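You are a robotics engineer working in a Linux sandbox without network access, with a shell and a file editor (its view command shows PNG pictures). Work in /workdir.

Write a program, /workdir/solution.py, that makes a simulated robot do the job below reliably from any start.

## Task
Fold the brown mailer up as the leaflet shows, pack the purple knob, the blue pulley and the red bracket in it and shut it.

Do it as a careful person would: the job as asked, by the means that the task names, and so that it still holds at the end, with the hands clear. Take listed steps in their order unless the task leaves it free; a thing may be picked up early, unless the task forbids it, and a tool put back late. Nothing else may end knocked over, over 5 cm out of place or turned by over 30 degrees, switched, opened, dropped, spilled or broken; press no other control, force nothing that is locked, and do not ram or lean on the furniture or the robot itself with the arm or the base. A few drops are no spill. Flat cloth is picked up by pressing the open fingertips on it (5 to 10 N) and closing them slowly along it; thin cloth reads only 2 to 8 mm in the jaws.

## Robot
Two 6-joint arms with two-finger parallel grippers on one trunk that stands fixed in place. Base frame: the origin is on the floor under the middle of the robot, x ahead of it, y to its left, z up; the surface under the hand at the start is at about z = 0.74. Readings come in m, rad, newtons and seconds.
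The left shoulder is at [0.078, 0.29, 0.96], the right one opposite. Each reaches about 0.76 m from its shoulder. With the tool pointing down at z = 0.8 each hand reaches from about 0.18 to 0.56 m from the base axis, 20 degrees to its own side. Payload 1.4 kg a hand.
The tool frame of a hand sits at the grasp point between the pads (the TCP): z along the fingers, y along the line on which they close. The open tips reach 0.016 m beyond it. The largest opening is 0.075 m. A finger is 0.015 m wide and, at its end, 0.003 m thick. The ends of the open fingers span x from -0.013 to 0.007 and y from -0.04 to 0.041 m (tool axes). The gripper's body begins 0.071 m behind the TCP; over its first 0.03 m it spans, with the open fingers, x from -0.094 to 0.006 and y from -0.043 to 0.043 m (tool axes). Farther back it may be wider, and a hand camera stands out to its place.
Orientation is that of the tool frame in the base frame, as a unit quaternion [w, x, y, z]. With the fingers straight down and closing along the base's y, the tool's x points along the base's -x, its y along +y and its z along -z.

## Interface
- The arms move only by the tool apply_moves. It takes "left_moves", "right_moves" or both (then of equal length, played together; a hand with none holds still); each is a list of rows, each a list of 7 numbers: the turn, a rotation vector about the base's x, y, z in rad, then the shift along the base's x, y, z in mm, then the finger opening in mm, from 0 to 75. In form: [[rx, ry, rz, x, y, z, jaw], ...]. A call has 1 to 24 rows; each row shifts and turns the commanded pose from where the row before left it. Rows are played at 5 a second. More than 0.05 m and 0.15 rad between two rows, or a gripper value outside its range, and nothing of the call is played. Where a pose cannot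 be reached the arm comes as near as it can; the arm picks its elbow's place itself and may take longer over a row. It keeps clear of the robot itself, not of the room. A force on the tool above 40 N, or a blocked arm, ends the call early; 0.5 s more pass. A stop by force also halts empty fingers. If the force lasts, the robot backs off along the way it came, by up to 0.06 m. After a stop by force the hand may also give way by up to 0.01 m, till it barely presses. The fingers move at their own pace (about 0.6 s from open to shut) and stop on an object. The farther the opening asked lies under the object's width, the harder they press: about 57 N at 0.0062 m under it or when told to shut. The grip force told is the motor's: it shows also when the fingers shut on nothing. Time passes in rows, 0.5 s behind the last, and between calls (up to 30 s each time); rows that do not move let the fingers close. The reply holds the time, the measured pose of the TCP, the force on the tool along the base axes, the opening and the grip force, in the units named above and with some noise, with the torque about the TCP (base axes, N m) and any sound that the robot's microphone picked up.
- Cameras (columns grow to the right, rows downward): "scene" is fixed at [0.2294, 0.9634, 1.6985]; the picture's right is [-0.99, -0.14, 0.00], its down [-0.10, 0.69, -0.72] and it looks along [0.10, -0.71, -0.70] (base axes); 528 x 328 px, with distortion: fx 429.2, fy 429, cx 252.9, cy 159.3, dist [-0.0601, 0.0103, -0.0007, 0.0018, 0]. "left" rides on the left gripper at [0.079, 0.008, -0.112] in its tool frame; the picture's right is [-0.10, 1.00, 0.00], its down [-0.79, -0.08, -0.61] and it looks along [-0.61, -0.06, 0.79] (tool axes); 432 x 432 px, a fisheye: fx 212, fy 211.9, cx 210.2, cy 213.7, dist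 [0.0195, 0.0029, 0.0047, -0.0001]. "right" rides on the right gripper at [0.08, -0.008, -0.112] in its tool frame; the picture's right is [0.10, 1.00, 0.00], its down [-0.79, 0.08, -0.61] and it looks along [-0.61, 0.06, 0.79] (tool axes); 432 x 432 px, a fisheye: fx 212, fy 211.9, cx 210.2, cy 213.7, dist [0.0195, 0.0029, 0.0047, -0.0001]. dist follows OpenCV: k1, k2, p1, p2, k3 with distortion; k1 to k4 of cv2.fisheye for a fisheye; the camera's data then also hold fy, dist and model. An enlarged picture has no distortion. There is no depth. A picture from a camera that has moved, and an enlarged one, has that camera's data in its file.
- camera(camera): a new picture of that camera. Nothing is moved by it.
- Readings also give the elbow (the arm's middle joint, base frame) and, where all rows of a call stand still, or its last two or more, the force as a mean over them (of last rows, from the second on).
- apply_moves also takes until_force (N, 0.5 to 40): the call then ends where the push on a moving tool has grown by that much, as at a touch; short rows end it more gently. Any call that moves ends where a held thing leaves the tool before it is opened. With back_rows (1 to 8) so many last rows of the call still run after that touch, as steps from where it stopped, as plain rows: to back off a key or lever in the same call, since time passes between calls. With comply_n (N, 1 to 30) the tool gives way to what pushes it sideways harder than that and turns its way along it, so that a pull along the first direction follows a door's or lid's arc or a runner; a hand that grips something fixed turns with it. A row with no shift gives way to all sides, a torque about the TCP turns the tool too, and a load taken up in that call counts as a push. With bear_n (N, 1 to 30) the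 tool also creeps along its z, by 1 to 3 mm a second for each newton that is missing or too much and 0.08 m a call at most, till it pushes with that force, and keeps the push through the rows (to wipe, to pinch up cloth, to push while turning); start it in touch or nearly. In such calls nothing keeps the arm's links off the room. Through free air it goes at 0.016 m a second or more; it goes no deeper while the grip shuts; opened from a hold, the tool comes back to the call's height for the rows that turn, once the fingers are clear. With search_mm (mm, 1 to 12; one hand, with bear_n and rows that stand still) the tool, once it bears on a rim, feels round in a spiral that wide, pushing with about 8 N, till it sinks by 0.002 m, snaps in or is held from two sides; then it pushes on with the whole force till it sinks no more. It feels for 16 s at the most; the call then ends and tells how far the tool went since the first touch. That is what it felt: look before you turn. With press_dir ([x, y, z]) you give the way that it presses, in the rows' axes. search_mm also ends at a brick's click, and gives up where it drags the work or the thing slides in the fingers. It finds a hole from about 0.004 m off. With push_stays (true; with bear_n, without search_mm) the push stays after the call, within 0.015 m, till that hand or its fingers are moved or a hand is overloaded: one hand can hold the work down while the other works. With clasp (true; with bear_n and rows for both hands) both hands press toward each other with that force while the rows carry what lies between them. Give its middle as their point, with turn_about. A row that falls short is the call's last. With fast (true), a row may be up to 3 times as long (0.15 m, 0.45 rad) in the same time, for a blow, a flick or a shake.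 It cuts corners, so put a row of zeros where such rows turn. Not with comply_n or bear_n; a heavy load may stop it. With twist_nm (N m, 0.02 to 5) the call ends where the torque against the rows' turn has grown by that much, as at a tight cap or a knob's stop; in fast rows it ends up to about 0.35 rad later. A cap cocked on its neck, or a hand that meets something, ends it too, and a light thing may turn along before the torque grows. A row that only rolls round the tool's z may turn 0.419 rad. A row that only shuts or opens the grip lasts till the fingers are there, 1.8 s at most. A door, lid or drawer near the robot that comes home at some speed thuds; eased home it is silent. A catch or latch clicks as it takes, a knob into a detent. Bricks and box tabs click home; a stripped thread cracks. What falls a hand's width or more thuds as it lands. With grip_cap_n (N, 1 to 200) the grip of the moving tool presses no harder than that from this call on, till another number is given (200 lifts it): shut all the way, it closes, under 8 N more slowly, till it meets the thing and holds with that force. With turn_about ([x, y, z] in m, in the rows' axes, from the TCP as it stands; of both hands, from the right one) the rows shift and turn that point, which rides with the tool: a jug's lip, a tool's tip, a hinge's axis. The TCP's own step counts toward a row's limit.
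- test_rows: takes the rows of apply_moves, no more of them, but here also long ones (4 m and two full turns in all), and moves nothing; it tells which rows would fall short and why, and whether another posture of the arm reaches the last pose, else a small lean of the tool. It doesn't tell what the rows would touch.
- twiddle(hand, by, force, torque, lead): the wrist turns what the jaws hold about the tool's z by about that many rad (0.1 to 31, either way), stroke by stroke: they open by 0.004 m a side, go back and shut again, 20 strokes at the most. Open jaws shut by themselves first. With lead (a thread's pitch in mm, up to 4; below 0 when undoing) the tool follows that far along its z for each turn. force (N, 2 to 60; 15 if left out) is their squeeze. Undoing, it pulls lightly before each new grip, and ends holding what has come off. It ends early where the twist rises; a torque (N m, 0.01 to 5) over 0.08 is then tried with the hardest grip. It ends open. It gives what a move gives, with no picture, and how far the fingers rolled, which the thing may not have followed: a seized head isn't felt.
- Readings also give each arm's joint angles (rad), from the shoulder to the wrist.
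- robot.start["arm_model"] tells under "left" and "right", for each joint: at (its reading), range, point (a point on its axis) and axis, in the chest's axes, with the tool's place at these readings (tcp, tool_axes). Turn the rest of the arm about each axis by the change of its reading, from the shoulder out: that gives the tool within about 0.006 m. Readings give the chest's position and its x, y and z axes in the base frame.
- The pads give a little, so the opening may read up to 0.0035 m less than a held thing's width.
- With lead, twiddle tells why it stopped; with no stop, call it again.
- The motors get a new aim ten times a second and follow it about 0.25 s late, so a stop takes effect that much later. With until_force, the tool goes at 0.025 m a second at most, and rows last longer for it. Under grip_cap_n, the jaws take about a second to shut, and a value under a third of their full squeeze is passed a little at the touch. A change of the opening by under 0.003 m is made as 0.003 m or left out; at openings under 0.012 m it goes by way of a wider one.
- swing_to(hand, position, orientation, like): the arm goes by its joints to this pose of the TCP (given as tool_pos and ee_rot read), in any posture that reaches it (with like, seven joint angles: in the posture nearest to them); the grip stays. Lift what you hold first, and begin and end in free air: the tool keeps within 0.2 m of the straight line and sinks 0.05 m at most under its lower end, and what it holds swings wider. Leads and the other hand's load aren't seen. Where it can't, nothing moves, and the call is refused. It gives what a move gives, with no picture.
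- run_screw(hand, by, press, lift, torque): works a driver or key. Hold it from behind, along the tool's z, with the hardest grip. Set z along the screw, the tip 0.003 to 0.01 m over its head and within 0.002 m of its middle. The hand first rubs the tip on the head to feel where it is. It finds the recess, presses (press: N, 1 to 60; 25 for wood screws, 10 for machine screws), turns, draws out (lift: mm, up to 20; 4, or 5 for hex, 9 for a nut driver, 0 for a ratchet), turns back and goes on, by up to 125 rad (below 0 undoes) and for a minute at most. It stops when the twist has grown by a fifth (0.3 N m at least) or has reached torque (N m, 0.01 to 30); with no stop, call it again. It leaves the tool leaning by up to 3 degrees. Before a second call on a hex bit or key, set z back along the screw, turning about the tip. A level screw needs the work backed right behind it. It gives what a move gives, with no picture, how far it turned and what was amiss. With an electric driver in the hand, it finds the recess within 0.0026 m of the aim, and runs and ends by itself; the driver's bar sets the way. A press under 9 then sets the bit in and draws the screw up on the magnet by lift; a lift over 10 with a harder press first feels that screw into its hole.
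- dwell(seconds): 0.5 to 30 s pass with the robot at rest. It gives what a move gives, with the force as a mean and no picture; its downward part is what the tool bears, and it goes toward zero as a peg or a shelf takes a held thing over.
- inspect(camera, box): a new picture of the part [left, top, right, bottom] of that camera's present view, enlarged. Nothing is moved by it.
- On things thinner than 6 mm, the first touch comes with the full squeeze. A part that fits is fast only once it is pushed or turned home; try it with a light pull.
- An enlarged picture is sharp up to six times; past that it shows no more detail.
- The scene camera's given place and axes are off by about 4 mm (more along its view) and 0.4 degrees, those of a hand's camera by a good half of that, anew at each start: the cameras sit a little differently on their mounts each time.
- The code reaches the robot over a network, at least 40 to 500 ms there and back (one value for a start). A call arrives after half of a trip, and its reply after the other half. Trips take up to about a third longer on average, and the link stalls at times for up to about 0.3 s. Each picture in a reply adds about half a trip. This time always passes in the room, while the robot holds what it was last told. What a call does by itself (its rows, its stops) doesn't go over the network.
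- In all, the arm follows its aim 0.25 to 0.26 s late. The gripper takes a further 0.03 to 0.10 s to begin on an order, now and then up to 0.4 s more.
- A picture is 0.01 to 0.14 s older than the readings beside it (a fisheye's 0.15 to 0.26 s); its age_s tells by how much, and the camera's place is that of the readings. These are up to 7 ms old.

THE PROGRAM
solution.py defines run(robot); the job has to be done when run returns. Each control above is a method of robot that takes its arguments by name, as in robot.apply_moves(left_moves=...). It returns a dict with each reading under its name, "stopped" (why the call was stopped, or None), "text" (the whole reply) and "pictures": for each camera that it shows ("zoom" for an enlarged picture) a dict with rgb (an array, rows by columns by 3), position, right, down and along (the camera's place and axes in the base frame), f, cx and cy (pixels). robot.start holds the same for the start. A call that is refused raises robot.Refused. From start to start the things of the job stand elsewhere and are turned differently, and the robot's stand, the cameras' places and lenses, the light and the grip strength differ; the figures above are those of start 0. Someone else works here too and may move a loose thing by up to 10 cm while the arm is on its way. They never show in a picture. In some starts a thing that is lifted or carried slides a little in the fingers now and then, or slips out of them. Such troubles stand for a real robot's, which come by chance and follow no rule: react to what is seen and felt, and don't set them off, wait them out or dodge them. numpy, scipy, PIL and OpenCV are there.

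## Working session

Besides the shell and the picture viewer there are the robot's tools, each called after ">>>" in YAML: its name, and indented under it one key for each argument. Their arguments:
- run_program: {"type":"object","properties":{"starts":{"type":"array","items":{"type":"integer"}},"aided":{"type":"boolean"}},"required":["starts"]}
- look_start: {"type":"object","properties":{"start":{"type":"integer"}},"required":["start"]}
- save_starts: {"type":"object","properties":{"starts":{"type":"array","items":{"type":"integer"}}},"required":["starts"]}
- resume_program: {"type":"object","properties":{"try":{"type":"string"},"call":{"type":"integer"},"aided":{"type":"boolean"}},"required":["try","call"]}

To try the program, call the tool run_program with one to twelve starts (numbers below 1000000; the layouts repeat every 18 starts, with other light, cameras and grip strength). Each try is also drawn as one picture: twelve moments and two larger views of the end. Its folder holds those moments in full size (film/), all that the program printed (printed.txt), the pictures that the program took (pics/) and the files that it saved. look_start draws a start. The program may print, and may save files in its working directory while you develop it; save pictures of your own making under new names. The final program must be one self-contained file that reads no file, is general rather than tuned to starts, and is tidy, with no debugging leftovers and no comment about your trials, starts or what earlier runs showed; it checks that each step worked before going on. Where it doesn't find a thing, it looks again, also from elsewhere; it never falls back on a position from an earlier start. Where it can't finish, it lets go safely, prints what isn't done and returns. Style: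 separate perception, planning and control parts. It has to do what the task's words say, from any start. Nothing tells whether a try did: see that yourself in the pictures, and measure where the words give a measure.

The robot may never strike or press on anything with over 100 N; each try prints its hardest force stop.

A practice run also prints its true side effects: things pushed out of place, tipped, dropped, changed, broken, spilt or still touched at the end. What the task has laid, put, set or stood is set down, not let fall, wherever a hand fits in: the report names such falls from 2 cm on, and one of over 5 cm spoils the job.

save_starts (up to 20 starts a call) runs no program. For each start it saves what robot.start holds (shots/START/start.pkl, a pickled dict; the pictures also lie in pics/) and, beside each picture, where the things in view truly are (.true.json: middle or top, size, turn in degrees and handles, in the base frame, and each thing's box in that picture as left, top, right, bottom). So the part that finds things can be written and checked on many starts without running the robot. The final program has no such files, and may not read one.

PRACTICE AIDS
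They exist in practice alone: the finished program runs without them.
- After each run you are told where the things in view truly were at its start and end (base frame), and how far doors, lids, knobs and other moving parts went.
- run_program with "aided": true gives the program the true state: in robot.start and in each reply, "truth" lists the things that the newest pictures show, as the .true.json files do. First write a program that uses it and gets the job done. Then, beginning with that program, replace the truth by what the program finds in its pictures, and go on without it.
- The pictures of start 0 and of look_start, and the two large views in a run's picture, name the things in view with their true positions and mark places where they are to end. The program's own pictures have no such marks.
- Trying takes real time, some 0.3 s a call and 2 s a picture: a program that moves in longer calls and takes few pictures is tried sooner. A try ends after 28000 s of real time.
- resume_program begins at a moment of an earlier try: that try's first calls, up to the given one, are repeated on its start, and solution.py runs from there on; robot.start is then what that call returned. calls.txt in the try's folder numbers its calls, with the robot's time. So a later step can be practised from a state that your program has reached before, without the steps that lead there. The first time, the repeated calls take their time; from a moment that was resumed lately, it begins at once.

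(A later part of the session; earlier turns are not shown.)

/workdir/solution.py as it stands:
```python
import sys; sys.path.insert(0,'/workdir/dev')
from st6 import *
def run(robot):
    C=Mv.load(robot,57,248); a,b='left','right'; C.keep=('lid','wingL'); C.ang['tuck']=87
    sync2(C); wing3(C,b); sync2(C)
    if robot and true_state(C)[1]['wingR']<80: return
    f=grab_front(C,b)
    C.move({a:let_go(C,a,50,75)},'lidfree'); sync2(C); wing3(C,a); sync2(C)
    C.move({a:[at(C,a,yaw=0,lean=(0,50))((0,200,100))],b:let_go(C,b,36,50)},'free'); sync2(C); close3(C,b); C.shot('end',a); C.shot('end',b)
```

```bash
cd /workdir; cat dev/st4.py dev/st5.py dev/st6.py
```

```text
from st3 import *
from body import FINGER
def _edges():
    z=np.arange(16,-41,-2.); zs=[16,8,0,-10,-20,-30,-41][::-1]; b=np.interp(z,zs,[-7,-15,-23,-32,-42,-52,-70][::-1]); t=np.interp(z,zs,[2.5,4,5.5,9,13,18,22][::-1])
    return np.array([(x,y,zz) for zz,bb,tt in zip(z,b,t) for x in np.linspace(bb,5,6) for y in (0,tt)])
EDGES=_edges()
def inside(P,poly):
    a=poly; d=np.roll(poly,-1,0)-a; w=P[:,None,:2]-a
    return (((w[...,1]<0)!=(w[...,1]<d[:,1]))&(w[...,0]<d[:,0]*w[...,1]/np.where(d[:,1]==0,1e-9,d[:,1]))).sum(1)%2==1
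def against(panel,ang,spot,R,jaw=0,finger=0,gap=0):
    """tool pose (box frame, left-hand view) whose finger touches the panel's underside, the tip over `spot`"""
    F=panel_poses(ang)[panel]; T=pose(R,app(F,[*spot,0])-R@[-1.5,finger*jaw/2,TIP]); f=EDGES+[0,jaw/2,0]
    P=app(inv(F)@T,np.concatenate([f*[1,s,1] for s in ((finger,) if finger else (1,-1))])); d=P[inside(P,PANELS[panel][3]),2].max()
    return pose(None,-(d+gap)*F[:3,2])@T
def A_(C,h,T,jaw=0,push=(0,0,0),step=14): return Aim(C.B@mir(h,T),jaw,vecm(h,C.B,push),step)
def table(keys,x):
    K=np.array(keys,float); return [np.interp(x,K[:,0],K[:,i]) for i in range(1,K.shape[1])]
def sync(C,f=None):
    if C.robot is None: return
    B,A,e=true_state(C); C.B=flat(B); C.ang={**C.ang,'front':A['front'],'back':A['back']}
    if f: f.refit(B,A['front'])
def side_ang(C,h,**kw): return {(k+('L' if h=='left' else 'R') if k not in('front','back','lid','tuck') else k):v for k,v in kw.items()}
def ears(C,h,top=152):
    W=dict(front=C.ang['front'],back=C.ang['back']); S=lambda **k:side_ang(C,h,**k); p=at(C,h)
    def e(name,a,F=1.5,step=14):
        keys=[(0,0,-6,14),(45,0,-10,16),(90,0,-18,22),(155,0,-14,22)] if name=='fear' else [(0,0,0,46),(45,0,-18,44),(70,-20,-24,44),(100,-75,-20,39),(155,-85,-20,36)]
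        y,lu,lv=table(keys,a); ang=dict(W,**{name+'L':a}); T=against(name+'L',ang,(-61.5-28 if name=='fear' else 61.5+21,95+42),attitude(y,(lu,lv)))
        return A_(C,h,T,0,F*panel_poses(ang)[name+'L'][:3,2],step)
    up=lambda A,d,step=30:A._replace(T=pose(None,vecm(h,C.B,d))@A.T,push=np.zeros(3),step=step)
    C.touch=tuple(S(fear=0)); s=e('fear',-18,0)
    C.move({h:[p((-20,215,110),lean=(-15,35)),up(s,(0,10,55)),s]},'f0')
    C.move({h:[e('fear',a) for a in(0,20,40,60,80,100)]},'f100',ang=S(fear=100))
    C.move({h:[e('fear',a) for a in(118,135,top)]},'fover',ang=S(fear=top),wait=10)
    s=e('fear',95,0); C.move({h:[e('fear',125,0),s,up(s,(0,12,45))]},'foff',ang=S(fear=85))
    C.touch=tuple(S(bear=0)); s=e('bear',-20,0)
    C.move({h:[p((0,175,70),lean=(-5,40)),up(s,(0,45,10)),s]},'b0')
    C.move({h:[e('bear',a) for a in(0,20,40,60,80,100)]},'b100',ang=S(bear=100))
    C.move({h:[e('bear',a) for a in(118,135,top)]},'bover',ang=S(bear=top),wait=10)
    s=e('bear',95,0); C.move({h:[e('bear',125,0),s,up(s,(-10,30,35))]},'boff',ang=S(bear=85))
def flap(C,h,f,wall=86,u=-22,lift=50):
    o=OTHER[h]; S=lambda **k:side_ang(C,h,**k); C.touch=tuple(S(inner=0,outer=0,top=0,fear=0,bear=0)); p=at(C,h); down=(0,0,-12)
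    def k(a,t=0,i=0,lv=50,d=42,J=0,F=0,gap=None,step=12):
        ang=dict(outerL=a,topL=t,innerL=i); R=attitude(0,(np.interp(a+t,[60,135],[-10,-19]),lv)); PT=panel_poses(ang)
        for _ in range(1 if gap is None else 4):
            T=against('innerL',ang,(u,163+d),R,J,-1)
            if gap is not None:
                P=app(T,(EDGES+[0,J/2,0])); P=P[P[:,2]<max(60,P[:,2].min()+1)]; J=float(np.clip(J+(99.7+gap-P[:,1].min())/cosd(lv),0,74))
        return A_(C,h,T,J,F*PT['innerL'][:3,2],step)
    C.move({h:[p((u-10,250,45),lean=(-10,50)),p((u-10,240,5),lean=(-10,50))],o:[f(wall),f(wall,pose(None,[0,0,lift])@C.B,step=20)]},'lift',ang=dict(tilt=23,front=wall-23))
    C.move({h:[p((u-10,205,5),lean=(-10,50),step=10)]},'under')
    C.move({h:[k(17),k(21),k(25),k(28)],o:[f(wall,pose(None,[0,0,lift*w])@C.B,step=20) for w in(.7,.35,0)]+[f(wall,push=down)]},'down',ang=S(tilt=0,front=wall,outer=28) if 0 else {**S(outer=28),'tilt':0,'front':wall})
    C.move({h:[k(a,lv=np.interp(a,[30,60,90],[50,45,30]),F=1) for a in(40,52,64,77,90)]},'up',ang=S(outer=90)); C.shot('up',o)
    C.move({h:[k(90,20,lv=28,F=2.5),k(90,45,lv=25,J=25,F=3),k(90,68,lv=23,J=50,F=3,gap=20)],o:[f(90,push=down)]},'t68',ang=S(top=68))
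    C.move({h:[k(90,90,lv=20,J=60,F=3,gap=10)]},'t90',ang=S(top=90)); C.shot('t90',o)
    C.move({h:[k(90,90,15,lv=15,J=60,F=3,gap=3,step=6),k(90,90,32,lv=9,J=50,F=3,gap=0,step=6)]},'i32',ang=S(inner=32))
    C.move({h:[k(90,90,47,lv=3,J=40,F=2,gap=0,step=5),k(90,90,62,lv=0,J=30,F=1,gap=0,step=5)]},'i62',ang=S(inner=62)); C.shot('i62',o)
    E=k(90,90,90,lv=0,J=10,gap=0,step=5)
    C.move({h:[k(90,90,76,lv=0,J=20,gap=0,step=5),E,E._replace(jaw=0)]},'shut',ang=S(inner=90),wait=4); C.log(C.r['text'][-300:]); C.shot('shut',o)
    C.move({h:[E._replace(jaw=30)]},'open',wait=4)

def nudge(C,h,to=96):
    C.touch=tuple(side_ang(C,h,wing=0)); R=attitude(0,(0,50)); p=at(C,h,lean=(0,50)); b=C.ang['back']
    k=lambda a,F=0:A_(C,h,against('wingL',dict(back=a),(185,116),R),0,(-F,0,0))
    s=k(min(b,80)-10); out=lambda A,d:A._replace(T=pose(None,vecm(h,C.B,d))@A.T,step=30,push=np.zeros(3))
    C.move({h:[p((10,190,100)),out(s,(0,55,0)),s]},'n0')
    C.move({h:[k(82,1),k(90,1.5),k(to,1.5)]},'nudge',ang=dict(back=92),wait=3)
    C.move({h:[k(84),out(k(84),(0,60,0))]},'noff',ang=dict(back=90))
from st4 import *
def full(C,tag,n='L'):
    if C.robot: B,a,e=true_state(C); C.log('  >',tag,' '.join(f'{k}={a[k]:.1f}' for k in('front','back','lid')+tuple(k+n for k in('bear','fear','outer','top','inner'))),[l for l in C.r['text'].split('\n') if any(w in l.lower() for w in('click','sound','hear','thud'))])
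def curler(C,h,u=-22,fore=(-10,-19)):
    def k(a,t=0,i=0,lv=50,d=42,J=0,F=0,gap=None,step=12):
        ang=dict(outerL=a,topL=t,innerL=i); R=attitude(0,(np.interp(a+t,[60,135],fore),lv)); PT=panel_poses(ang)
        for _ in range(1 if gap is None else 4):
            T=against('innerL',ang,(u,163+d),R,J,-1)
            if gap is not None:
                P=app(T,(EDGES+[0,J/2,0])); P=P[P[:,2]<max(60,P[:,2].min()+1)]; J=float(np.clip(J+(99.7+gap-P[:,1].min())/cosd(lv),0,74))
        return A_(C,h,T,J,F*PT['innerL'][:3,2],step)
    return k
def nudge2(C,h,lid=6,wait=3):
    C.touch=tuple(side_ang(C,h,wing=0)); R=attitude(0,(0,50)); p=at(C,h,lean=(0,50)); b=C.ang['back']; l0=C.ang.get('lid',0)
    k=lambda a,l,F=0:A_(C,h,against('wingL',dict(back=a,lid=l),(185,112),R),0,(-F,0,0))
    s=k(min(b,80)-10,l0); out=lambda A,d:A._replace(T=pose(None,vecm(h,C.B,d))@A.T,step=30,push=np.zeros(3))
    C.move({h:[p((10,200,100)),out(s,(0,55,0)),s]},'n0')
    C.move({h:[k(82,l0,1),k(90,l0,1.5)]+[k(93,l,1.5) for l in np.linspace(l0,lid,4)]},'nudge',ang=dict(back=92,lid=lid),wait=wait); full(C,'n')
    C.move({h:[k(90,lid*.6),k(82,lid*.4),out(k(82,lid*.4),(0,60,0))]},'noff',ang=dict(back=85,lid=lid*.4)); full(C,'n')
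def roll(C,h,f,u=-22):
    o=OTHER[h]; S=lambda **k:side_ang(C,h,**k); C.touch=tuple(S(inner=0,outer=0,top=0,fear=0,bear=0)); p=at(C,h,lean=(-10,50)); down=(0,0,-12); k=curler(C,h,u)
    def go(aims,tag,**kw): C.move(aims,tag,**kw); full(C,tag)
    go({h:[p((u-10,250,90)),p((u-10,245,30)),p((u-10,235,5)),p((u-10,205,5),step=10)],o:[f(92,push=down)]},'under')
    go({h:[k(25)]+[k(a,lv=np.interp(a,[30,60,90],[50,45,30]),F=1) for a in(40,52,64,77,90)]},'up',ang=S(outer=90))
    go({h:[k(90,20,lv=28,F=2.5),k(90,45,lv=25,J=25,F=3),k(90,68,lv=23,J=50,F=3,gap=20)]},'t68',ang=S(top=68))
    go({h:[k(90,90,lv=20,J=60,F=3,gap=10)]},'t90',ang=S(top=90))
    go({h:[k(90,90,15,lv=15,J=60,F=3,gap=3,step=6),k(90,90,32,lv=9,J=50,F=3,gap=0,step=6)]},'i32',ang=S(inner=32))
    go({h:[k(90,90,47,lv=3,J=40,F=2,gap=0,step=5),k(90,90,62,lv=0,J=30,F=1,gap=0,step=5)]},'i62',ang=S(inner=62))
    E=k(90,90,90,lv=0,J=10,gap=0,step=5)
    go({h:[k(90,90,76,lv=0,J=20,gap=0,step=5)]},'i76',ang=S(inner=76),wait=2)
    go({h:[E._replace(jaw=12)]},'j12',ang=S(inner=90),wait=3)
    go({h:[E._replace(jaw=0)]},'shut',wait=4)
    go({h:[E._replace(jaw=30)]},'open',wait=4)
def cap(C,h,n,jaw=0,wait=6):
    a=C.arm[h]; C.move({h:[Aim(a.goal,jaw,a.push,10)]},f'cap{n}',wait=wait,grip_cap_n=n)
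def let_go(C,h,jaw=30,back=60):
    a=C.arm[h]; T=Aim(a.goal,a.jaw,np.zeros(3),20); O=T._replace(jaw=jaw)
    return [T,O,O,O._replace(T=O.T@pose(None,[0,0,-back]))]
def push_back(C,h,F=6):
    C.touch=tuple(side_ang(C,h,wing=0,bear=0,back=0))+C.touch; R=attitude(0,(0,55)); p=at(C,h,lean=(0,50))
    k=lambda a,F=0,gap=0,step=10:A_(C,h,against('back',dict(back=a),(61.5+30,72),R,gap=gap),0,(-F,0,0),step)
    out=lambda A,d:A._replace(T=pose(None,vecm(h,C.B,d))@A.T,step=30,push=np.zeros(3)); s=k(78,gap=14,step=20)
    C.move({h:[p((-20,190,100)),out(s,(-20,115,20)),out(s,(0,105,0)),s]},'pb0')
    C.move({h:[k(82,1),k(88,3),k(92,F)]},'push',ang=dict(back=92),wait=3); full(C,'push')
    return [k(90),s,out(s,(0,105,0))]
def clamp_ears(C,h,f,J=1.9,fork=True):
    o=OTHER[h]; S=lambda **k:side_ang(C,h,**k); C.touch=tuple(S(fear=0,bear=0,front=0)); p=at(C,h,lean=(-28,0)); n=S(x=0).popitem()[0][1]
    if fork: C.move({h:[p((-10,150,100),jaw=40),p((-12,96,75),jaw=40),p((4,96,16),jaw=40,step=14)],o:[f(92,push=(0,0,-8))]},'fork'); C.shot('fork',o)
    C.move({h:[p((4,95,16),jaw=15),p((4,95,16),jaw=J)]},'light',wait=4); full(C,'light',n); C.log(C.r[h+'_grip_force'],C.r[h+'_grip_width'])
    C.move({h:[p((-1,95,4),step=4,jaw=J),p((-1,95,4),push=(-2,0,-8),jaw=J)]},'drag',wait=2,ang=dict(back=92)); full(C,'drag',n); C.log(C.r[h+'_grip_force'],C.r[h+'_grip_width'])
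    C.move({h:[p((-1,95,4),push=(0,0,-8))]},'hard',wait=4); full(C,'hard',n); C.log(C.r[h+'_grip_force'],C.r[h+'_grip_width'])
    C.move({o:let_go(C,o)},'let go'); full(C,'let go',n)
class Rigid:
    """a hand that holds the box rigidly"""
    def __init__(s,C,h):
        s.C,s.h=C,h; s.G=inv(C.B)@(C.arm[h].true() if C.robot else C.arm[h].goal)
    def __call__(s,roll=0,F=0,B=None,step=14):
        k=SIDE[s.h]; T=about([0,k*98.3,1.4],[-k,0,0],np.radians(roll))
        return Aim((s.C.B if B is None else B)@T@s.G,0,np.array([0,0,-float(F)]),step)
def side(C,h,H,u=-22):
    o=OTHER[h]; S=lambda **k:side_ang(C,h,**k); C.touch=tuple(S(inner=0,outer=0,top=0,fear=0,bear=0))+C.keep; p=at(C,h,lean=(-10,50)); k=curler(C,h,u,(-12,-24)); n=S(x=0).popitem()[0][1]
    def go(aims,tag,**kw): C.move(aims,tag,**kw); full(C,tag,n)
    go({h:[p((u-10,215,90)),p((u-10,250,45)),p((u-10,240,5))],o:[H(0,2),H(4),H(8)]},'tilt')
    go({h:[p((u-10,205,5),step=10)]},'under')
    go({h:[k(14),k(18),k(22),k(26),k(30)],o:[H(5),H(2),H(0),H(0,10)]},'down',ang=S(outer=28))
    go({h:[k(a,lv=np.interp(a,[30,60,90],[50,45,30]),F=1) for a in(40,52,64,77,90)]},'up',ang=S(outer=90))
    go({h:[k(90,20,lv=28,F=2.5),k(90,45,lv=25,J=25,F=3),k(90,68,lv=23,J=50,F=3,gap=20),k(90,90,lv=20,J=60,F=3,gap=10)]},'t90',ang=S(top=90))
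    go({h:[k(90,90,15,lv=15,J=60,F=3,gap=3,step=6),k(90,90,32,lv=9,J=50,F=3,gap=0,step=6)]},'i32',ang=S(inner=32))
    go({h:[k(90,90,47,lv=3,J=40,F=2,gap=0,step=5),k(90,90,62,lv=0,J=30,F=1,gap=0,step=5)]},'i62',ang=S(inner=62))
    E=k(90,90,90,lv=0,J=10,gap=0,step=5)
    go({h:[k(90,90,76,lv=0,J=20,gap=0,step=5)]},'i76',ang=S(inner=76),wait=2)
    go({h:[E._replace(jaw=0)]},'shut',ang=S(inner=90),wait=4)
    go({h:[E._replace(jaw=30)]},'open',wait=4)
def ears2(C,h,top=152):
    W=dict(front=C.ang['front'],back=C.ang['back']); S=lambda **k:side_ang(C,h,**k); p=at(C,h)
    def e(name,a,F=1.5,step=14):
        keys=[(-15,0,-2,16),(55,0,-17,18),(152,0,-22,21)] if name=='fear' else [(-15,68,-3,44),(152,68,-33,43)]
        y,lu,lv=table(keys,a); ang=dict(W,**{name+'L':a}); T=against(name+'L',ang,(-61.5-30 if name=='fear' else 61.5+30,95+42),attitude(y,(lu,lv)))
        return A_(C,h,T,0,F*panel_poses(ang)[name+'L'][:3,2],step)
    up=lambda A,d,step=30:A._replace(T=pose(None,vecm(h,C.B,d))@A.T,push=np.zeros(3),step=step)
    C.touch=tuple(S(fear=0))+C.keep; s=e('fear',-18,0)
    C.move({h:[up(s,(0,10,55)),s]},'f0')
    C.move({h:[e('fear',a) for a in(0,20,40,60,80,100,118,135,top)]},'fover',ang=S(fear=top),wait=8)
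    s=e('fear',95,0); C.move({h:[e('fear',125,0),s,up(s,(0,20,45))]},'foff',ang=S(fear=85))
    C.touch=tuple(S(bear=0))+C.keep; s=e('bear',-20,0)
    C.move({h:[up(s,(-60,45,25)),up(s,(0,40,5)),s]},'b0')
    C.move({h:[e('bear',a) for a in(0,20,40,60,80,100,118,135,top)]},'bover',ang=S(bear=top),wait=8)
    s=e('bear',95,0); C.move({h:[e('bear',125,0),s,up(s,(-5,50,25))]},'boff',ang=S(bear=85))
def grab_wall(C,h):
    p=at(C,h,lean=(-28,0)); C.keep=tuple(side_ang(C,h,outer=0,inner=0,top=0,fear=0,bear=0)); C.touch=C.keep
    C.move({h:[p((-25,95,85),jaw=40),p((-5,95,24),jaw=40,step=14)]},'fork'); C.move({h:[p((-5,95,24),jaw=15),p((-5,95,24))]},'grab',wait=3); sync(C)
    return Rigid(C,h)
def press_top(C,h):
    n='L' if h=='left' else 'R'; G=C.arm[h].goal; p=at(C,h,yaw=-70,lean=(-18,0))
    C.move({h:[Aim(G@pose(None,[0,0,-60]),30,np.zeros(3),20),p((-10,93,80))]},'pre'); full(C,'pre',n)
    C.move({h:[p((-5,93,62),step=6),p((-5,93,61),push=(0,0,-19))]},'press',wait=5); full(C,'press',n)
    C.move({h:[p((-5,93,62)),p((-10,93,85))]},'off'); full(C,'off',n)
from st5 import *
def att2(yaw,lu,lv): return ry(-lu)@rx(-lv)@rz(yaw)@DOWN
def lidlog(C,tag):
    if C.robot: B,a,e=true_state(C); D=inv(C.B)@B; C.log('  >',tag,' '.join(f'{k}={a[k]:.1f}' for k in('back','lid','tuck','wingL','wingR')),np.round(D[:3,3]).tolist(),np.round(np.degrees(vec(D[:3,:3]))).tolist())
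def sync2(C):
    if C.robot: B,A,e=true_state(C); C.B=flat(B); C.ang.update({k:A[k] for k in('front','back','lid','tuck')})
def shifted(C,h,A,d,step=30): return A._replace(T=pose(None,vecm(h,C.B,d))@A.T,push=np.zeros(3),step=step)
def lid_hold(C,h):
    W=dict(back=C.ang['back'],lid=C.ang.get('lid',0)); R=att2(86,0,48); T=pose(R,app(panel_poses(W)['lid'],[119+85,66,1.4])-R@[-1.5,0,TIP])
    k=lambda back,J,F=0,step=20:A_(C,h,T@pose(None,[0,0,-back]),J,(0,0,-F),step)
    C.touch=('lid',)+tuple(side_ang(C,h,wing=0))
    C.move({h:[shifted(C,h,k(75,50),(-70,40,0)),shifted(C,h,k(75,50),(0,25,0)),k(0,50)]},'lidfork')
    C.move({h:[k(0,12),k(0,0),k(0,0),k(0,0,7)]},'lidhold',wait=2); lidlog(C,'held'); C.keep=C.touch
    return k
def tuck(C,h,top=132,wait=30):
    W=dict(back=C.ang['back'],lid=C.ang.get('lid',0)); C.touch=C.keep+('tuck',)
    def k(t,F=0,J=50,gap=0,step=12):
        A=dict(W,tuck=t); return A_(C,h,against('tuck',A,(238.6+35,22),att2(84,np.interp(t,[0,130],[4,6]),np.interp(t,[0,130],[40,26])),J,1,gap),J,F*panel_poses(A)['tuck'][:3,2],step)
    s=k(0,gap=14,step=25)
    C.move({h:[shifted(C,h,s,(-90,90,30)),shifted(C,h,s,(0,90,30)),s]},'t0')
    C.move({h:[k(0),k(20,2.5),k(40,3),k(60,3.5)]},'t60',ang=dict(tuck=60)); lidlog(C,'60')
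    C.move({h:[k(80,4),k(98,4.5)]},'t98',ang=dict(tuck=98)); lidlog(C,'98')
    E=k(top,0,J=30); C.move({h:[k(112,4,J=46),k(124,3,J=36),E]},'tover',ang=dict(tuck=top),wait=2); lidlog(C,'over'); C.dwell(6); lidlog(C,'over')
    C.move({h:[k(112,2,J=44),k(90,1),k(70),shifted(C,h,k(70),(0,60,10))]},'toff',ang=dict(tuck=76)); lidlog(C,'off')
def wing(C,h,J=18):
    W=dict(back=C.ang['back'],lid=C.ang.get('lid',0)); S=lambda **k:side_ang(C,h,**k); C.touch=C.keep+tuple(S(wing=0,lid=0))
    def k(w,F=0,J=60,gap=0,step=12):
        A=dict(W,wingL=w); return A_(C,h,against('wingL',A,(119+68,87+np.interp(w,[90,150],[33,38])),att2(84,np.interp(w,[90,150],[2,9]),np.interp(w,[90,150],[54,56])),J,1,gap),J,F*panel_poses(A)['wingL'][:3,2],step)
    s=k(0,gap=14,step=25); w0=C.ang.get(tuple(S(wing=0))[0],0)
    C.move({h:[shifted(C,h,s,(-10,50,40)),shifted(C,h,s,(0,40,20)),s]},'w0')
    C.move({h:[k(0),k(20,1),k(40,1.5),k(60,2),k(80,2.5),k(100,3),k(120,3,J=50)]},'w120',ang=S(wing=120)); lidlog(C,'120')
    C.move({h:[k(138,2,J=36),k(150,1,J=26),k(160,0,J=J)]},'wover',ang=S(wing=160),wait=2); lidlog(C,'over'); C.dwell(6); lidlog(C,'over')
    C.move({h:[k(140,1,J=34),k(115,1,J=50),k(90),shifted(C,h,k(90),(0,40,15))]},'woff',ang=S(wing=90)); lidlog(C,'off')
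def grab_front(C,h):
    f=Front(C,h,30,22); C.touch=C.touch+('front',); a=C.ang['front']
    C.move({h:[shifted(C,h,f(a,jaw=40,back=60),(0,130,40)),f(a,jaw=40,back=60,step=30),f(a,jaw=40)]},'ffork'); C.move({h:[f(a,jaw=12),f(a),f(a),f(a,push=(0,0,-10))]},'fgrab',wait=2); C.keep=('front',)
    return f
def backstop(C,h,v=10):
    R=rz(-14)@att2(0,0,54); C.touch=('back','lid','tuck')
    k=lambda gap,step=20:A_(C,h,against('back',dict(back=C.ang['back']),(61.5+30,v),R,gap=gap),0,step=step)
    C.move({h:[shifted(C,h,k(20),(-20,150,70)),shifted(C,h,k(20),(0,130,50)),shifted(C,h,k(20),(0,100,10)),k(20),k(1,8)]},'stop')
def close(C,h,v=-10,top=116):
    b=C.ang['back']; t0=C.ang['tuck']; C.touch=('back','lid','tuck')
    def k(L,t,lu,J=50,F=0,gap=0,step=10):
        A=dict(back=b,lid=L,tuck=t); return A_(C,h,against('tuck',A,(238.6+28,v),att2(-90,lu,24),J,-1,gap),J,F*panel_poses(A)['tuck'][:3,2],step)
    def p(L,F=0,up=0,step=8):
        A=dict(back=b,lid=L); R=att2(-90,0,24); return A_(C,h,against('lid',A,(119+76,v),R,68,1,up),68,(0,0,-F),step)
    def go(aims,tag,**ang): C.move({h:aims},tag,ang=ang); lidlog(C,tag)
    s=k(0,t0,8,gap=20,step=30)
    go([shifted(C,h,s,(-130,30,-40)),shifted(C,h,s,(-90,10,10)),s],'c0')
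    go([k(0,t0,8),k(12,t0,5,F=1),k(25,t0+3,2,F=2),k(38,t0+6,0,F=3)],'c38',lid=38)
    go([k(48,t0+10,0,F=3),k(52,100,0,F=4),k(53,top,0,J=46,F=6)],'c53',lid=53,tuck=top)
    go([k(62,top,10,J=47,F=6),k(71,top-2,20,J=47,F=6)],'c71',lid=71)
    go([p(72,3)],'rel',tuck=98)
    go([p(80,5),p(90,6),p(91,14),p(91,14),p(91,14)],'shut',lid=91,tuck=88); C.dwell(5); lidlog(C,'held')
    go([p(91),p(91,up=40)],'up'); C.dwell(5); lidlog(C,'free')
def exerted(C,h):
    a=C.arm[h]; qc=a.kin.ik(a.cmd,a.q)[0]; F,pt,ax=a.kin.chain(a.q); J=np.cross(ax,app(F,[0,0,TIP])-pt)/1000; w=1/(STIFF*a.lag)
    return np.linalg.lstsq(J*w[:,None],STIFF*(qc-a.q-a.lag*a.dir)*w,rcond=None)[0]
def give(C,h):
    a=C.arm[h]; F,pt,ax=a.kin.chain(a.q); J=np.cross(ax,app(F,[0,0,TIP])-pt); return (J.T/STIFF)@J/1000
def trimmed(C,h,stages,log=None,limit=18,gain=0.7):
    trim=np.zeros(3)
    for tag,aims,ang in stages:
        aims=[A._replace(push=(A.push+trim)*min(1,limit/max(np.linalg.norm(A.push+trim),1e-9))) for A in aims]
        C.move({h:aims},tag,ang=ang)
        if C.robot:
            trim=trim-gain*np.linalg.solve(give(C,h)+1.0*np.eye(3),C.err(h))
            if log: log(trim)
def where(C,h,panel,finger):
    def log(trim):
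        B,a,e=true_state(C); Pn=B@panel_poses(a)[panel]; p=app(inv(Pn)@C.arm[h].true(),[0,SIDE[h]*finger*500*C.r[h+'_grip_width'],TIP]); f=Pn[:3,:3].T@exerted(C,h)
        C.log(f'    tuck {a["tuck"]:.0f} lid {a["lid"]+a["back"]:.0f} d {p[0]-238.6:.0f} z {p[2]:.0f} f',np.round(f,1),'trim',np.round(trim,1),C.r[h+'_grip_force'])
    return log
def tuck2(C,h,top=132):
    W=dict(back=C.ang['back'],lid=C.ang.get('lid',0)); C.touch=C.keep+('tuck',)
    def k(t,w=1,J=50,gap=0,step=12):
        A=dict(W,tuck=t); F=w*0.0078*(0.42*t+11)/0.038
        return A_(C,h,against('tuck',A,(238.6+39,18),att2(np.interp(t,[0,90],[80,74]),np.interp(t,[0,20,50,130],[-10,-8,0,0]),np.interp(t,[0,40,90,130],[40,34,20,18])),J,1,gap),J,F*panel_poses(A)['tuck'][:3,2],step)
    s=k(0,0,gap=14,step=25); C.move({h:[s,k(0,0)]},'t0')
    trimmed(C,h,[(f't{t}',[k(t-8,J=J),k(t,J=J)],dict(tuck=t)) for t,J in((16,50),(32,50),(48,50),(64,50),(80,50),(96,50),(110,46),(122,40),(top,33))],where(C,h,'tuck',1))
    C.dwell(6); lidlog(C,'over')
    C.move({h:[k(118,.6,J=42),k(100,.3),k(85,.1),k(70,0),shifted(C,h,k(70),(0,60,10))]},'toff',ang=dict(tuck=76)); lidlog(C,'off')
def wing2(C,h,hard=True,J=18):
    W=dict(back=C.ang['back'],lid=C.ang.get('lid',0)); S=lambda **k:side_ang(C,h,**k); C.touch=C.keep+tuple(S(wing=0,lid=0))
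    def k(w,F=0,lag=0,J=60,gap=0,step=12):
        A=dict(W,wingL=w); return A_(C,h,against('wingL',A,(119+68,87+np.interp(w,[60,150],[29,38])),att2(84,np.interp(w,[90,150],[2,9]),np.interp(w,[90,150],[54,56])),J,1,gap),J,F*panel_poses(dict(W,wingL=w-lag))['wingL'][:3,2],step)
    s=k(0,gap=14,step=25)
    C.move({h:[shifted(C,h,s,(-10,50,40)),shifted(C,h,s,(0,40,20)),s]},'w0')
    early=[(20,3,10),(40,5,20),(60,5,30)] if hard else [(20,1,0),(40,1.5,0),(60,2,0)]
    C.move({h:[k(0)]+[k(*e) for e in early]},'w60',ang=S(wing=60),wait=1); lidlog(C,'60')
    C.move({h:[k(80,3.5,15),k(100,3),k(120,3,J=50)]},'w120',ang=S(wing=120)); lidlog(C,'120')
    C.move({h:[k(138,2,J=36),k(150,1,J=26),k(160,0,J=J)]},'wover',ang=S(wing=160),wait=2); lidlog(C,'over'); C.dwell(6); lidlog(C,'over')
    C.move({h:[k(140,1,J=34),k(115,1,J=50),k(90),shifted(C,h,k(90),(0,40,15))]},'woff',ang=S(wing=90)); lidlog(C,'off')
def close2(C,h,v=-10,top=118,lv=26):
    b=C.ang['back']; t0=C.ang['tuck']; C.touch=('back','lid','tuck'); L0=C.ang.get('lid',0)
    def k(L,t,lu,d,F=0,up=0,step=10,J=None):
        """one fingertip on the tuck d from the corner, the other on the lid"""
        A=dict(back=b,lid=L,tuck=t); PT=panel_poses(A); R=att2(-90,lu,lv); y=-R[:,1] if R[0,1]<0 else R[:,1]
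        p=app(PT['tuck'],[238.6+d,v,0]); n=PT['lid'][:3,2]; q=app(PT['lid'],[200,v,0]); j=float(np.clip((q-p)@n/(y@n),8,74)) if J is None else J
        return A_(C,h,pose(R,p+y*j/2+[0,0,up]-R@[-1.5,0,TIP]),j,(0,0,-F),step)
    def p(L,F=0,up=0,step=8,J=68):
        A=dict(back=b,lid=L); R=att2(-90,0,lv); return A_(C,h,against('lid',A,(119+76,v),R,J,1,up),J,(0,0,-F),step)
    def go(aims,tag,wait=0,**ang): C.move({h:aims},tag,ang=ang,wait=wait); lidlog(C,tag); C.log('J',[round(a.jaw) for a in aims])
    s=k(L0,t0,0,13,up=25,step=30,J=18)
    go([shifted(C,h,s,(-130,30,-30)),shifted(C,h,s,(-90,10,10)),s],'c0')
    go([k(L0,t0,0,13,J=18),k(L0,t0,0,13,10,J=18),k(8,t0,0,13,12,J=18),k(18,t0,0,13,10,J=18),k(30,t0,0,13,7,J=18)],'c30',lid=30)
    go([k(42,t0,0,13,4),k(54,t0,0,13,3,J=22)],'c54',wait=4,lid=54)
    go([k(50,t0,0,25,2),k(46,t0,0,38,2)],'deep',lid=46)
    go([k(46,100,2,36,3),k(46,top,6,34,3)],'squeeze',wait=2,lid=46,tuck=top)
    go([k(56,top,14,34,3),k(66,top,22,32,3),k(72,top,28,29,3)],'c72',wait=2,lid=72)
    go([p(73,3)],'rel',tuck=98)
    go([p(80,5),p(90,6),p(91,14),p(91,14),p(91,14)],'shut',lid=91,tuck=88); C.dwell(5); lidlog(C,'held')
    go([p(91),p(91,up=40)],'up'); C.dwell(5); lidlog(C,'free')
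def wing3(C,h,J=18,F=4):
    W=dict(back=C.ang['back'],lid=C.ang.get('lid',0)); S=lambda **k:side_ang(C,h,**k); C.touch=C.keep+tuple(S(wing=0,lid=0)); o=OTHER[h]; a=C.arm[o]; H=Aim(a.goal,a.jaw,a.push,10)
    def k(w,F=0,J=60,gap=0,step=12):
        A=dict(W,wingL=w); return A_(C,h,against('wingL',A,(119+72,87+38),att2(84,np.interp(w,[90,150],[2,9]),np.interp(w,[90,150],[54,56])),J,1,gap),J,F*panel_poses(A)['wingL'][:3,2],step)
    def go(aims,tag,**kw): C.move({h:aims,o:[H._replace(push=H.push-0.8*A.push) for A in aims]},tag,**kw); lidlog(C,tag)
    s=k(0,gap=14,step=25)
    C.move({h:[shifted(C,h,s,(-10,50,40)),shifted(C,h,s,(0,40,20)),s]},'w0')
    go([k(0),k(8,F*.7),k(18,F),k(30,F),k(44,F)],'w44',ang=S(wing=44))
    go([k(58,F),k(72,F),k(86,F*.9)],'w86',ang=S(wing=86))
    go([k(103,F*.8),k(120,F*.75,J=50)],'w120',ang=S(wing=120))
    go([k(138,2,J=36),k(150,1,J=26),k(160,0,J=J)],'wover',ang=S(wing=160),wait=2); C.dwell(6)
    go([k(140,1,J=34),k(115,1,J=50),k(90),shifted(C,h,k(90),(0,40,15))],'woff',ang=S(wing=90))
def close3(C,h,v=-10,top=132,lv=26):
    b=C.ang['back']; t0=C.ang['tuck']; C.touch=('back','lid','tuck'); L0=C.ang.get('lid',0)
    def k(L,t,lu,d,F=0,up=0,step=10,J=None):
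        """one fingertip on the tuck d from the corner, the other finger on the lid"""
        A=dict(back=b,lid=L,tuck=t); PT=panel_poses(A); R=att2(-90,lu,lv); y=-R[:,1] if R[0,1]<0 else R[:,1]
        p=app(PT['tuck'],[238.6+d,v,0]); n=PT['lid'][:3,2]; q=app(PT['lid'],[240,v,0]); j=float(np.clip(max((q-p)@n/(y@n),(q-p)@y),8,74)) if J is None else J
        return A_(C,h,pose(R,p+y*j/2+[0,0,up]-R@[-1.5,0,TIP]),j,(0,0,-F),step)
    def p(L,F=0,up=0,step=8,J=62,lu=0):
        A=dict(back=b,lid=L); R=att2(-90,lu,lv); return A_(C,h,against('lid',A,(119+84,v),R,J,1,up),J,(0,0,-F),step)
    def go(aims,tag,wait=0,**ang): C.move({h:aims},tag,ang=ang,wait=wait); lidlog(C,tag); C.log('J',[round(a.jaw) for a in aims])
    s=k(L0,t0,0,24,up=25,step=30,J=32)
    go([shifted(C,h,s,(-130,30,-30)),shifted(C,h,s,(-90,10,10)),s],'c0')
    go([k(L0,t0,0,24,J=32),k(L0+2,105,0,25,7,J=30),k(L0+5,top,0,30,7)],'caged',tuck=top)
    go([k(14,top,0,30,7),k(24,top,2,30,6),k(36,top,8,30,5)],'c36',lid=36)
    go([k(48,top,16,30,4),k(60,top,24,30,3),k(70,top,30,30,3),k(76,top,33,30,3)],'c76',wait=2,lid=76)
    go([p(76,3,J=50,lu=18),p(77,4)],'rel',tuck=98)
    go([p(83,5),p(90,6),p(91,14),p(91,14),p(91,14)],'shut',lid=91,tuck=88); C.dwell(5); lidlog(C,'held')
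    go([p(91),p(91,up=40)],'up'); C.dwell(5); lidlog(C,'free')
```

```bash
cd /workdir; for r in 022 025 026 038 040 041 042 049 050 051 052 053 054 055 056 057 058 059 060; do d=$(ls -d runs/${r}_* | head -1); echo "=== $d"; cat $d/solution.py | tail -n +2; done; cat dev/st2.py
```

```text
=== runs/022_start13
from steps import *
def run(robot):
    C=Mv.load(robot,21,20); h='left'; R=49; N=8
    f=at(C,h,yaw=0,lean=(-18,8),jaw=46,finger=1); P=lambda x,z:(197,86+x,z)
    up,down=hold(C,'right',165,10,force=18,yaw=0,lean=(-18,22),jaw=0)
    C.move({h:[f(P(R,0),push=(0,-N,-3))],'right':down[1:]},'pre')
    for a in (5,10,15,20,25,30,36,42):
        C.move({h:[f(P(R*cosd(a),R*sind(a)),push=(0,-N,0),step=4)]},f'a{a}')
        if robot: C.log('tip',round(R*sind(a)+local_err(C,h)[2],1),'card',round(R*sind(truth_angles(C)['wingL']),1))
    C.move({h:[f(P(R*cosd(42)+5,R*sind(42))),f(P(60,30))]},'off')
=== runs/025_start13
from steps import *
def run(robot):
    C=Mv.load(robot,22,30); back_pinch(C)
=== runs/026_start0
from ctl import *
def run(robot):
    C=Ctl(robot); C.B=truth_box(robot.start['truth']); C.scene=Cam(robot.start['pictures']['scene'])
    C.log('begin')
    C.play({h:C.line(h,pose(DOWN,[330,s*170+C.B[1,3]*0.7,950])) for h,s in SIDE.items()})
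    calibrate(C)
    C.play({h:C.line(h,pose(DOWN,[330,s*170+C.B[1,3]*0.7,930])) for h,s in SIDE.items()})
    C.save('cal')
=== runs/038_start13
from steps import *
def run(robot):
    C=Mv.load(robot,22,30); back3(C)
=== runs/040_start13
from st3 import *
def run(robot):
    C=Mv.load(robot,38,40); g=Wing(C,'left',179.9); g.dv=4.6; C.locate(); back_over(C,g); front_pinch(C,g)
=== runs/041_start13
from st3 import *
def run(robot):
    C=Mv.load(robot,40,52); g=Wing(C,'left',179.9); g.dv=4.6; front_tilt(C,g); front_pinch(C,g)
=== runs/042_start13
from st4 import *
def run(robot):
    C=Mv.load(robot,41,64); B,A,e=true_state(C); C.B=flat(B); C.ang=dict(front=85,back=78); f=Front(C,'right',40,26,25)
    C.move({'right':[f(85,push=(0,0,-12))]},'hold'); sync(C,f)
    ears(C,'left'); sync(C); flap(C,'left',f,u=-26)
=== runs/049_start13
from st5 import *
def run(robot):
    C=Mv.load(robot,43,48); h,o='left','right'; g=Wing(C,'left',179.9); g.dv=4.6; fore=30
    C.touch=('wingL','lid','back'); C.ang=dict(back=135,lid=0,wingL=0); p=at(C,o,yaw=-55,lean=(0,22))
    def k(a,F,dz=0):
        n=np.array([-sind(a-8),0,cosd(a-8)]) if 0 else np.array([-sind(a+6),0,cosd(a+6)])
        return p((61.5+49*cosd(a)+1.4*sind(a)+(4+dz)*sind(a),30,1.4+49*sind(a)-(1.4+dz)*cosd(a)),push=F*n,step=30 if dz else 8)
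    C.move({o:[p((42,130,70)),k(135,0,16),k(136,3)]},'land'); full(C,'land')
    for a,F in ((141,7),(145,11),(149,15),(153,19)):
        C.move({o:[k(a,F)],h:[g(a,-2,fore,lid=-6,push=(0.35*F,0,-4))]},f'F{F}',ang=dict(back=a,lid=-4),wait=8); full(C,'F')
    C.dwell(6); full(C,'held'); C.shot('held',o)
    C.move({o:[k(146,0),k(140,0,25),p((36,130,70)),p((30,230,100))],h:[g(142,0,fore,lid=-6,push=(0,0,-5))]},'off',ang=dict(back=136,lid=0))
    C.move({h:[g(125,0,fore,lid=-4,push=(0,0,-4)),g(105,0,fore,lid=-3,push=(0,0,-2)),g(92,2,fore,lid=-1)],o:[at(C,o,yaw=-40,lean=(-15,25))((-110,190,160))]},'90',ang=dict(back=90,lid=-1))
    C.move({h:let_go(C,h)},'let go'); full(C,'free')
=== runs/050_start13
from st5 import *
def run(robot):
    C=Mv.load(robot,46,142); sync(C); h,o='left','right'; C.touch=('innerL','outerL','topL','fearL','bearL','front')
    b=C.arm[o]; b.cmd=tool_read(C.r,o); b.qg=b.q.copy(); b.goal=b.true()
    a=C.arm[h]; G=a.true(); Z=lambda F,J=0,T=G:Aim(T,J,np.array([0,0,-F*1.]),10)
    p=at(C,o,yaw=-60,lean=(-10,25))
    C.move({h:[Z(8)],o:[p((10,200,110)),p((-95,150,110)),p((-90,55,45))]},'pre')
    C.move({o:[p((-74,55,42),step=8),p((-67,55,42),push=(3,0,0),step=8)]},'front',wait=3); full(C,'front')
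    for F in (14,20): C.move({h:[Z(F)]},f'down{F}',wait=4); full(C,'down')
    C.move({h:[Z(20)]},'cap20',wait=6,grip_cap_n=22); full(C,'cap20')
    for r in (-8,8):
        T=about(app(G,[0,0,5]),C.B[:3,0],np.radians(r))@G; C.move({h:[Z(12,0,T)]},f'roll{r}',wait=4); full(C,'roll')
    C.move({h:[Z(0,16)]},'open',wait=4); full(C,'open')
=== runs/051_start13
from st5 import *
def run(robot):
    C=Mv.load(robot,50,158); sync(C); h,o='left','right'; C.touch=('innerL','outerL','topL','fearL','bearL','front'); C.ang.update(back=83.5,front=83,topL=74,innerL=105)
    a=C.arm[h]; G=a.true(); p=at(C,h,yaw=-80,lean=(-18,0))
    C.move({h:[Aim(G,30,np.zeros(3),20),Aim(G@pose(None,[0,0,-60]),30,np.zeros(3),20),p((-10,93,80))],o:[at(C,o,yaw=-60,lean=(-10,25))((-100,140,100))]},'pre',grip_cap_n=200); full(C,'pre')
    C.move({h:[p((-5,93,62),step=6),p((-5,93,61),push=(0,0,-4))]},'land',wait=2); full(C,'land')
    for F in (8,13,19): C.move({h:[p((-5,93,61),push=(0,0,-F))]},f'F{F}',wait=3); full(C,'F')
    C.dwell(5); full(C,'held'); C.dwell(5); full(C,'held'); C.shot('held',o)
    C.move({h:[p((-5,93,62)),p((-10,93,85))]},'off'); full(C,'off')
=== runs/052_start13
from st5 import *
def run(robot):
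    C=Mv.load(robot,51,171); sync(C); h,o='left','right'; C.ang.update(back=87.8,front=86.5,topL=83,innerL=97)
    H=grab_wall(C,h); C.move({h:[H(0,10)]})
    ears2(C,o); full(C,'ears','R')
    side(C,o,H); press_top(C,o)
=== runs/053_start13
from st5 import *
def run(robot):
    C=Mv.load(robot,52,199); h,o='right','left'; n='R'
    p=at(C,h,lean=(-24,0))
    def go(aims,tag,**kw):
        C.move(aims,tag,**kw); full(C,tag,n)
        if robot:
            B,a,e=true_state(C); T=mir(h,inv(B)@C.arm[h].true()); w=1000*C.r[h+'_grip_width']; C.log('   in',np.round(app(T,[0,-w/2,16]),1),'out',np.round(app(T,[0,w/2,16]),1),C.r[h+'_grip_force'])
    go({h:[p((-22,99.7-17,22),jaw=34),p((-22,99.7-17,3),jaw=34,step=6),p((-22,99.7-17,3),jaw=34,push=(0,0,-6))]},'low',wait=2)
    go({h:[p((-22,99.7-17,5),jaw=34),p((-22,99.7-12,5),jaw=20),p((-22,95,5),jaw=0)]},'shut',wait=4)
    go({h:[p((-22,95,5),jaw=0)]},'shut',wait=2)
    if robot and C.r[h+'_grip_width']>0.0105: return
    go({h:[p((-22,95,5),jaw=30),p((-22,95,5),jaw=30),p((-28,95,70),jaw=30)]},'open')
    p=at(C,h,yaw=-70,lean=(-18,0))
    go({h:[p((-10,93,80))]},'pre')
    go({h:[p((-5,93,62),step=6),p((-5,93,61),push=(0,0,-19))]},'press',wait=5)
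    go({h:[p((-5,93,62)),p((-10,93,85))]},'off')
=== runs/054_start13
from st6 import *
def run(robot):
    C=Mv.load(robot,53,213); a,b='left','right'; C.ang.update(back=88.5,front=88.7,lid=0,topR=83,innerR=97)
    C.move({b:[at(C,b,yaw=-30,lean=(0,30))((-80,190,140))]},'away'); sync(C); H=Rigid(C,a); G=pose(None,[372,0,TABLE])
    C.move({a:[H(B=pose(None,[0,0,3])@C.B),H(B=pose(None,[0,0,3])@G),H(B=G)]},'placed'); C.B=G
    C.move({a:let_go(C,a)},'free'); sync(C)
    k=lid_hold(C,a)
    tuck(C,b); wing(C,b)
    f=grab_front(C,b)
    C.move({a:[k(0,0),k(0,50),k(0,50),k(75,50)]},'lidfree'); sync(C); wing(C,a)
    backstop(C,a)
    C.move({b:let_go(C,b,36,50)},'free'); close(C,b); C.snap('end'); C.shot('end',b)
=== runs/055_start13
from st6 import *
def run(robot):
    C=Mv.load(robot,54,221); a,b='left','right'; C.keep=('lid','wingL'); G=C.arm[a].goal
    sync2(C); tuck(C,b); sync2(C); wing(C,b); sync2(C)
    f=grab_front(C,b)
    C.move({a:let_go(C,a,50,75)},'lidfree'); sync2(C); wing(C,a); sync2(C)
    backstop(C,a)
    C.move({b:let_go(C,b,36,50)},'free'); sync2(C); close(C,b); C.snap('end'); C.shot('end',b)
=== runs/056_start13
from st6 import *
def run(robot):
    C=Mv.load(robot,55,225); a,b='left','right'; C.keep=('lid','wingL')
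    sync2(C); tuck2(C,b)
=== runs/057_start13
from st6 import *
def run(robot):
    C=Mv.load(robot,55,225); a,b='left','right'; C.keep=('lid','wingL')
    sync2(C); tuck2(C,b)
=== runs/058_start13
from st6 import *
def run(robot):
    C=Mv.load(robot,57,248); a,b='left','right'; C.keep=('lid','wingL'); C.ang['tuck']=87
    sync2(C); wing(C,b); sync2(C)
    f=grab_front(C,b)
    C.move({a:let_go(C,a,50,75)},'lidfree'); sync2(C); wing(C,a); sync2(C)
    backstop(C,a)
    C.move({b:let_go(C,b,36,50)},'free'); sync2(C); C.snap('pre'); close(C,b); C.snap('end'); C.shot('end',b)
=== runs/059_start13
from st6 import *
def run(robot):
    C=Mv.load(robot,57,248); a,b='left','right'; C.keep=('lid','wingL'); C.ang['tuck']=87
    sync2(C); wing2(C,b); sync2(C)
    f=grab_front(C,b)
    C.move({a:let_go(C,a,50,75)},'lidfree'); sync2(C); wing2(C,a,False); sync2(C)
    C.move({a:[at(C,a,yaw=0,lean=(0,50))((0,200,100))],b:let_go(C,b,36,50)},'free'); sync2(C); close2(C,b); C.shot('end',a); C.shot('end',b)
=== runs/060_start13
from st6 import *
def run(robot):
    C=Mv.load(robot,57,248); a,b='left','right'; C.keep=('lid','wingL'); C.ang['tuck']=87
    sync2(C); wing3(C,b); sync2(C)
    if robot and true_state(C)[1]['wingR']<80: return
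    f=grab_front(C,b)
    C.move({a:let_go(C,a,50,75)},'lidfree'); sync2(C); wing3(C,a); sync2(C)
    C.move({a:[at(C,a,yaw=0,lean=(0,50))((0,200,100))],b:let_go(C,b,36,50)},'free'); sync2(C); close3(C,b); C.shot('end',a); C.shot('end',b)
from steps import *
def back_rest(C,g,h='left'):
    o=OTHER[h]; C.touch=('wingL','lid'); fl=at(C,o,yaw=-30,lean=(-22,25)); fw=at(C,o,yaw=-30,lean=(-15,25))
    C.ang=dict(back=50,wingL=18); C.touch=('wingL','lid','front')
    C.move({h:[g(50,18,15,10),g(45,15,18,25),g(42,12,22,40),g(42,10,24,52)]},'pitch',wait=6,ang=dict(back=42,pitch=52,front=52))
    C.move({h:[g(44,12,22,40),g(47,15,18,26)]},'26',ang=dict(back=47,pitch=26,front=26))
    C.move({o:[fw((-88,0,THICK)),fw((-88,0,45))]},'off')
    C.move({h:[g(50,18,15,10),g(52,18,15)]},'down',ang=dict(back=52,pitch=0,front=24))
    C.locate(); g.refit(52,18,15); C.touch=('wingL','lid')
    C.move({o:[fl((-35,0,45)),fl((-35,0,15)),fl((-35,0,THICK),step=10),fl((-35,0,THICK),push=(0,0,-20))]},'hold')
    C.move({h:[g(75,12,25),g(94,4,38,push=(0,0,-3))]},'94',ang=dict(back=94,wingL=4))
    C.move({h:[g(96,4,39,push=(0,0,-6))],o:[fl((-35,0,THICK)),fl((-42,0,20)),fl((-85,0,45)),at(C,o,yaw=-20,lean=(-15,30))((-100,190,110))]},'off')
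    for th,l in ((122,-5),(150,-10)): C.move({h:[g(th-14,0,44,lid=l+2,push=(0,0,-6)),g(th,0,44,lid=l,push=(0,0,-6))]},str(th),ang=dict(back=th,lid=l,wingL=0))
    C.dwell(6,'held')
    C.move({h:[g(125,0,44,lid=-5,push=(0,0,-4)),g(105,0,44,lid=-4,push=(0,0,-2)),g(88,0,44,lid=-3)]},'87',ang=dict(back=88,lid=-3))
    T=g(88,0,44,lid=-3,jaw=30); C.move({h:[T,T,T._replace(T=T.T@pose(None,[0,0,-70]))]},'free',ang=dict(back=82,lid=0))
def front3(C,h='left',V=22,top=152):
    o=OTHER[h]; C.touch=('front',); v=30; C.locate()
    H=lambda z,back=None,**k:at(C,o,yaw=-100,lean=(-14,36))((36,38,z),push=(0,0,0) if back is None else (-back,0,-V),**k)
    f=lambda u,z,push=(0,0,0),t=22,s=30,step=30:at(C,h,yaw=-90,finger=-1,jaw=24,lean=(-t,s))((u,v,z),push=push,step=step)
    far=at(C,o,yaw=-80,lean=(-13,38))((-20,90,100)); f0=at(C,h,yaw=-60,lean=(-8,15),jaw=26)
    C.move({h:[f0((-30,200,140)),f0((-125,110,100)),f(-130,70),f(-130,40),f(-127,9,step=10)],o:[far,far,far,H(75),H(20),H(THICK,step=10),H(THICK,0)]},'seat')
    def g(a,load=1):
        d=np.array([-cosd(a),sind(a)]); n=np.array([sind(a),cosd(a)]); t=np.interp(a,[90,145],[22,32]); pad=np.array([-sind(t),cosd(t)])
        tip=58.5*d-1.4*n-13*pad if a<90-t else 45.5*d-1.4*n; F=load*4*(np.array([cosd(t),sind(t)]) if a<90-t else n)
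        return f(-61.5+tip[0],1.4+tip[1]-1.5,(F[0],0,F[1]),t=t,s=np.interp(a,[30,100],[30,41]),step=9),H(THICK,F[0])
    def go(angles,tag,load=1):
        P=[g(a,load) for a in angles]; C.move({h:[p[0] for p in P],o:[p[1] for p in P]},tag,ang=dict(front=angles[-1]))
    go([24,32,40],'40'); go([48,56,64],'64'); go([72,80,90],'90'); go([100,110,120],'120'); go([128,136,144,top],'over')
    C.shot('over',o); C.dwell(6,'held'); go([140,125,110],'110',0.5)
    C.move({h:[f(-66,46,s=35),f(-73,50,s=30),f(-73,80,s=30)],o:[H(THICK,0),H(THICK,0),H(THICK,0),H(30)]},'free',ang=dict(front=85)); C.shot('free',h)
```

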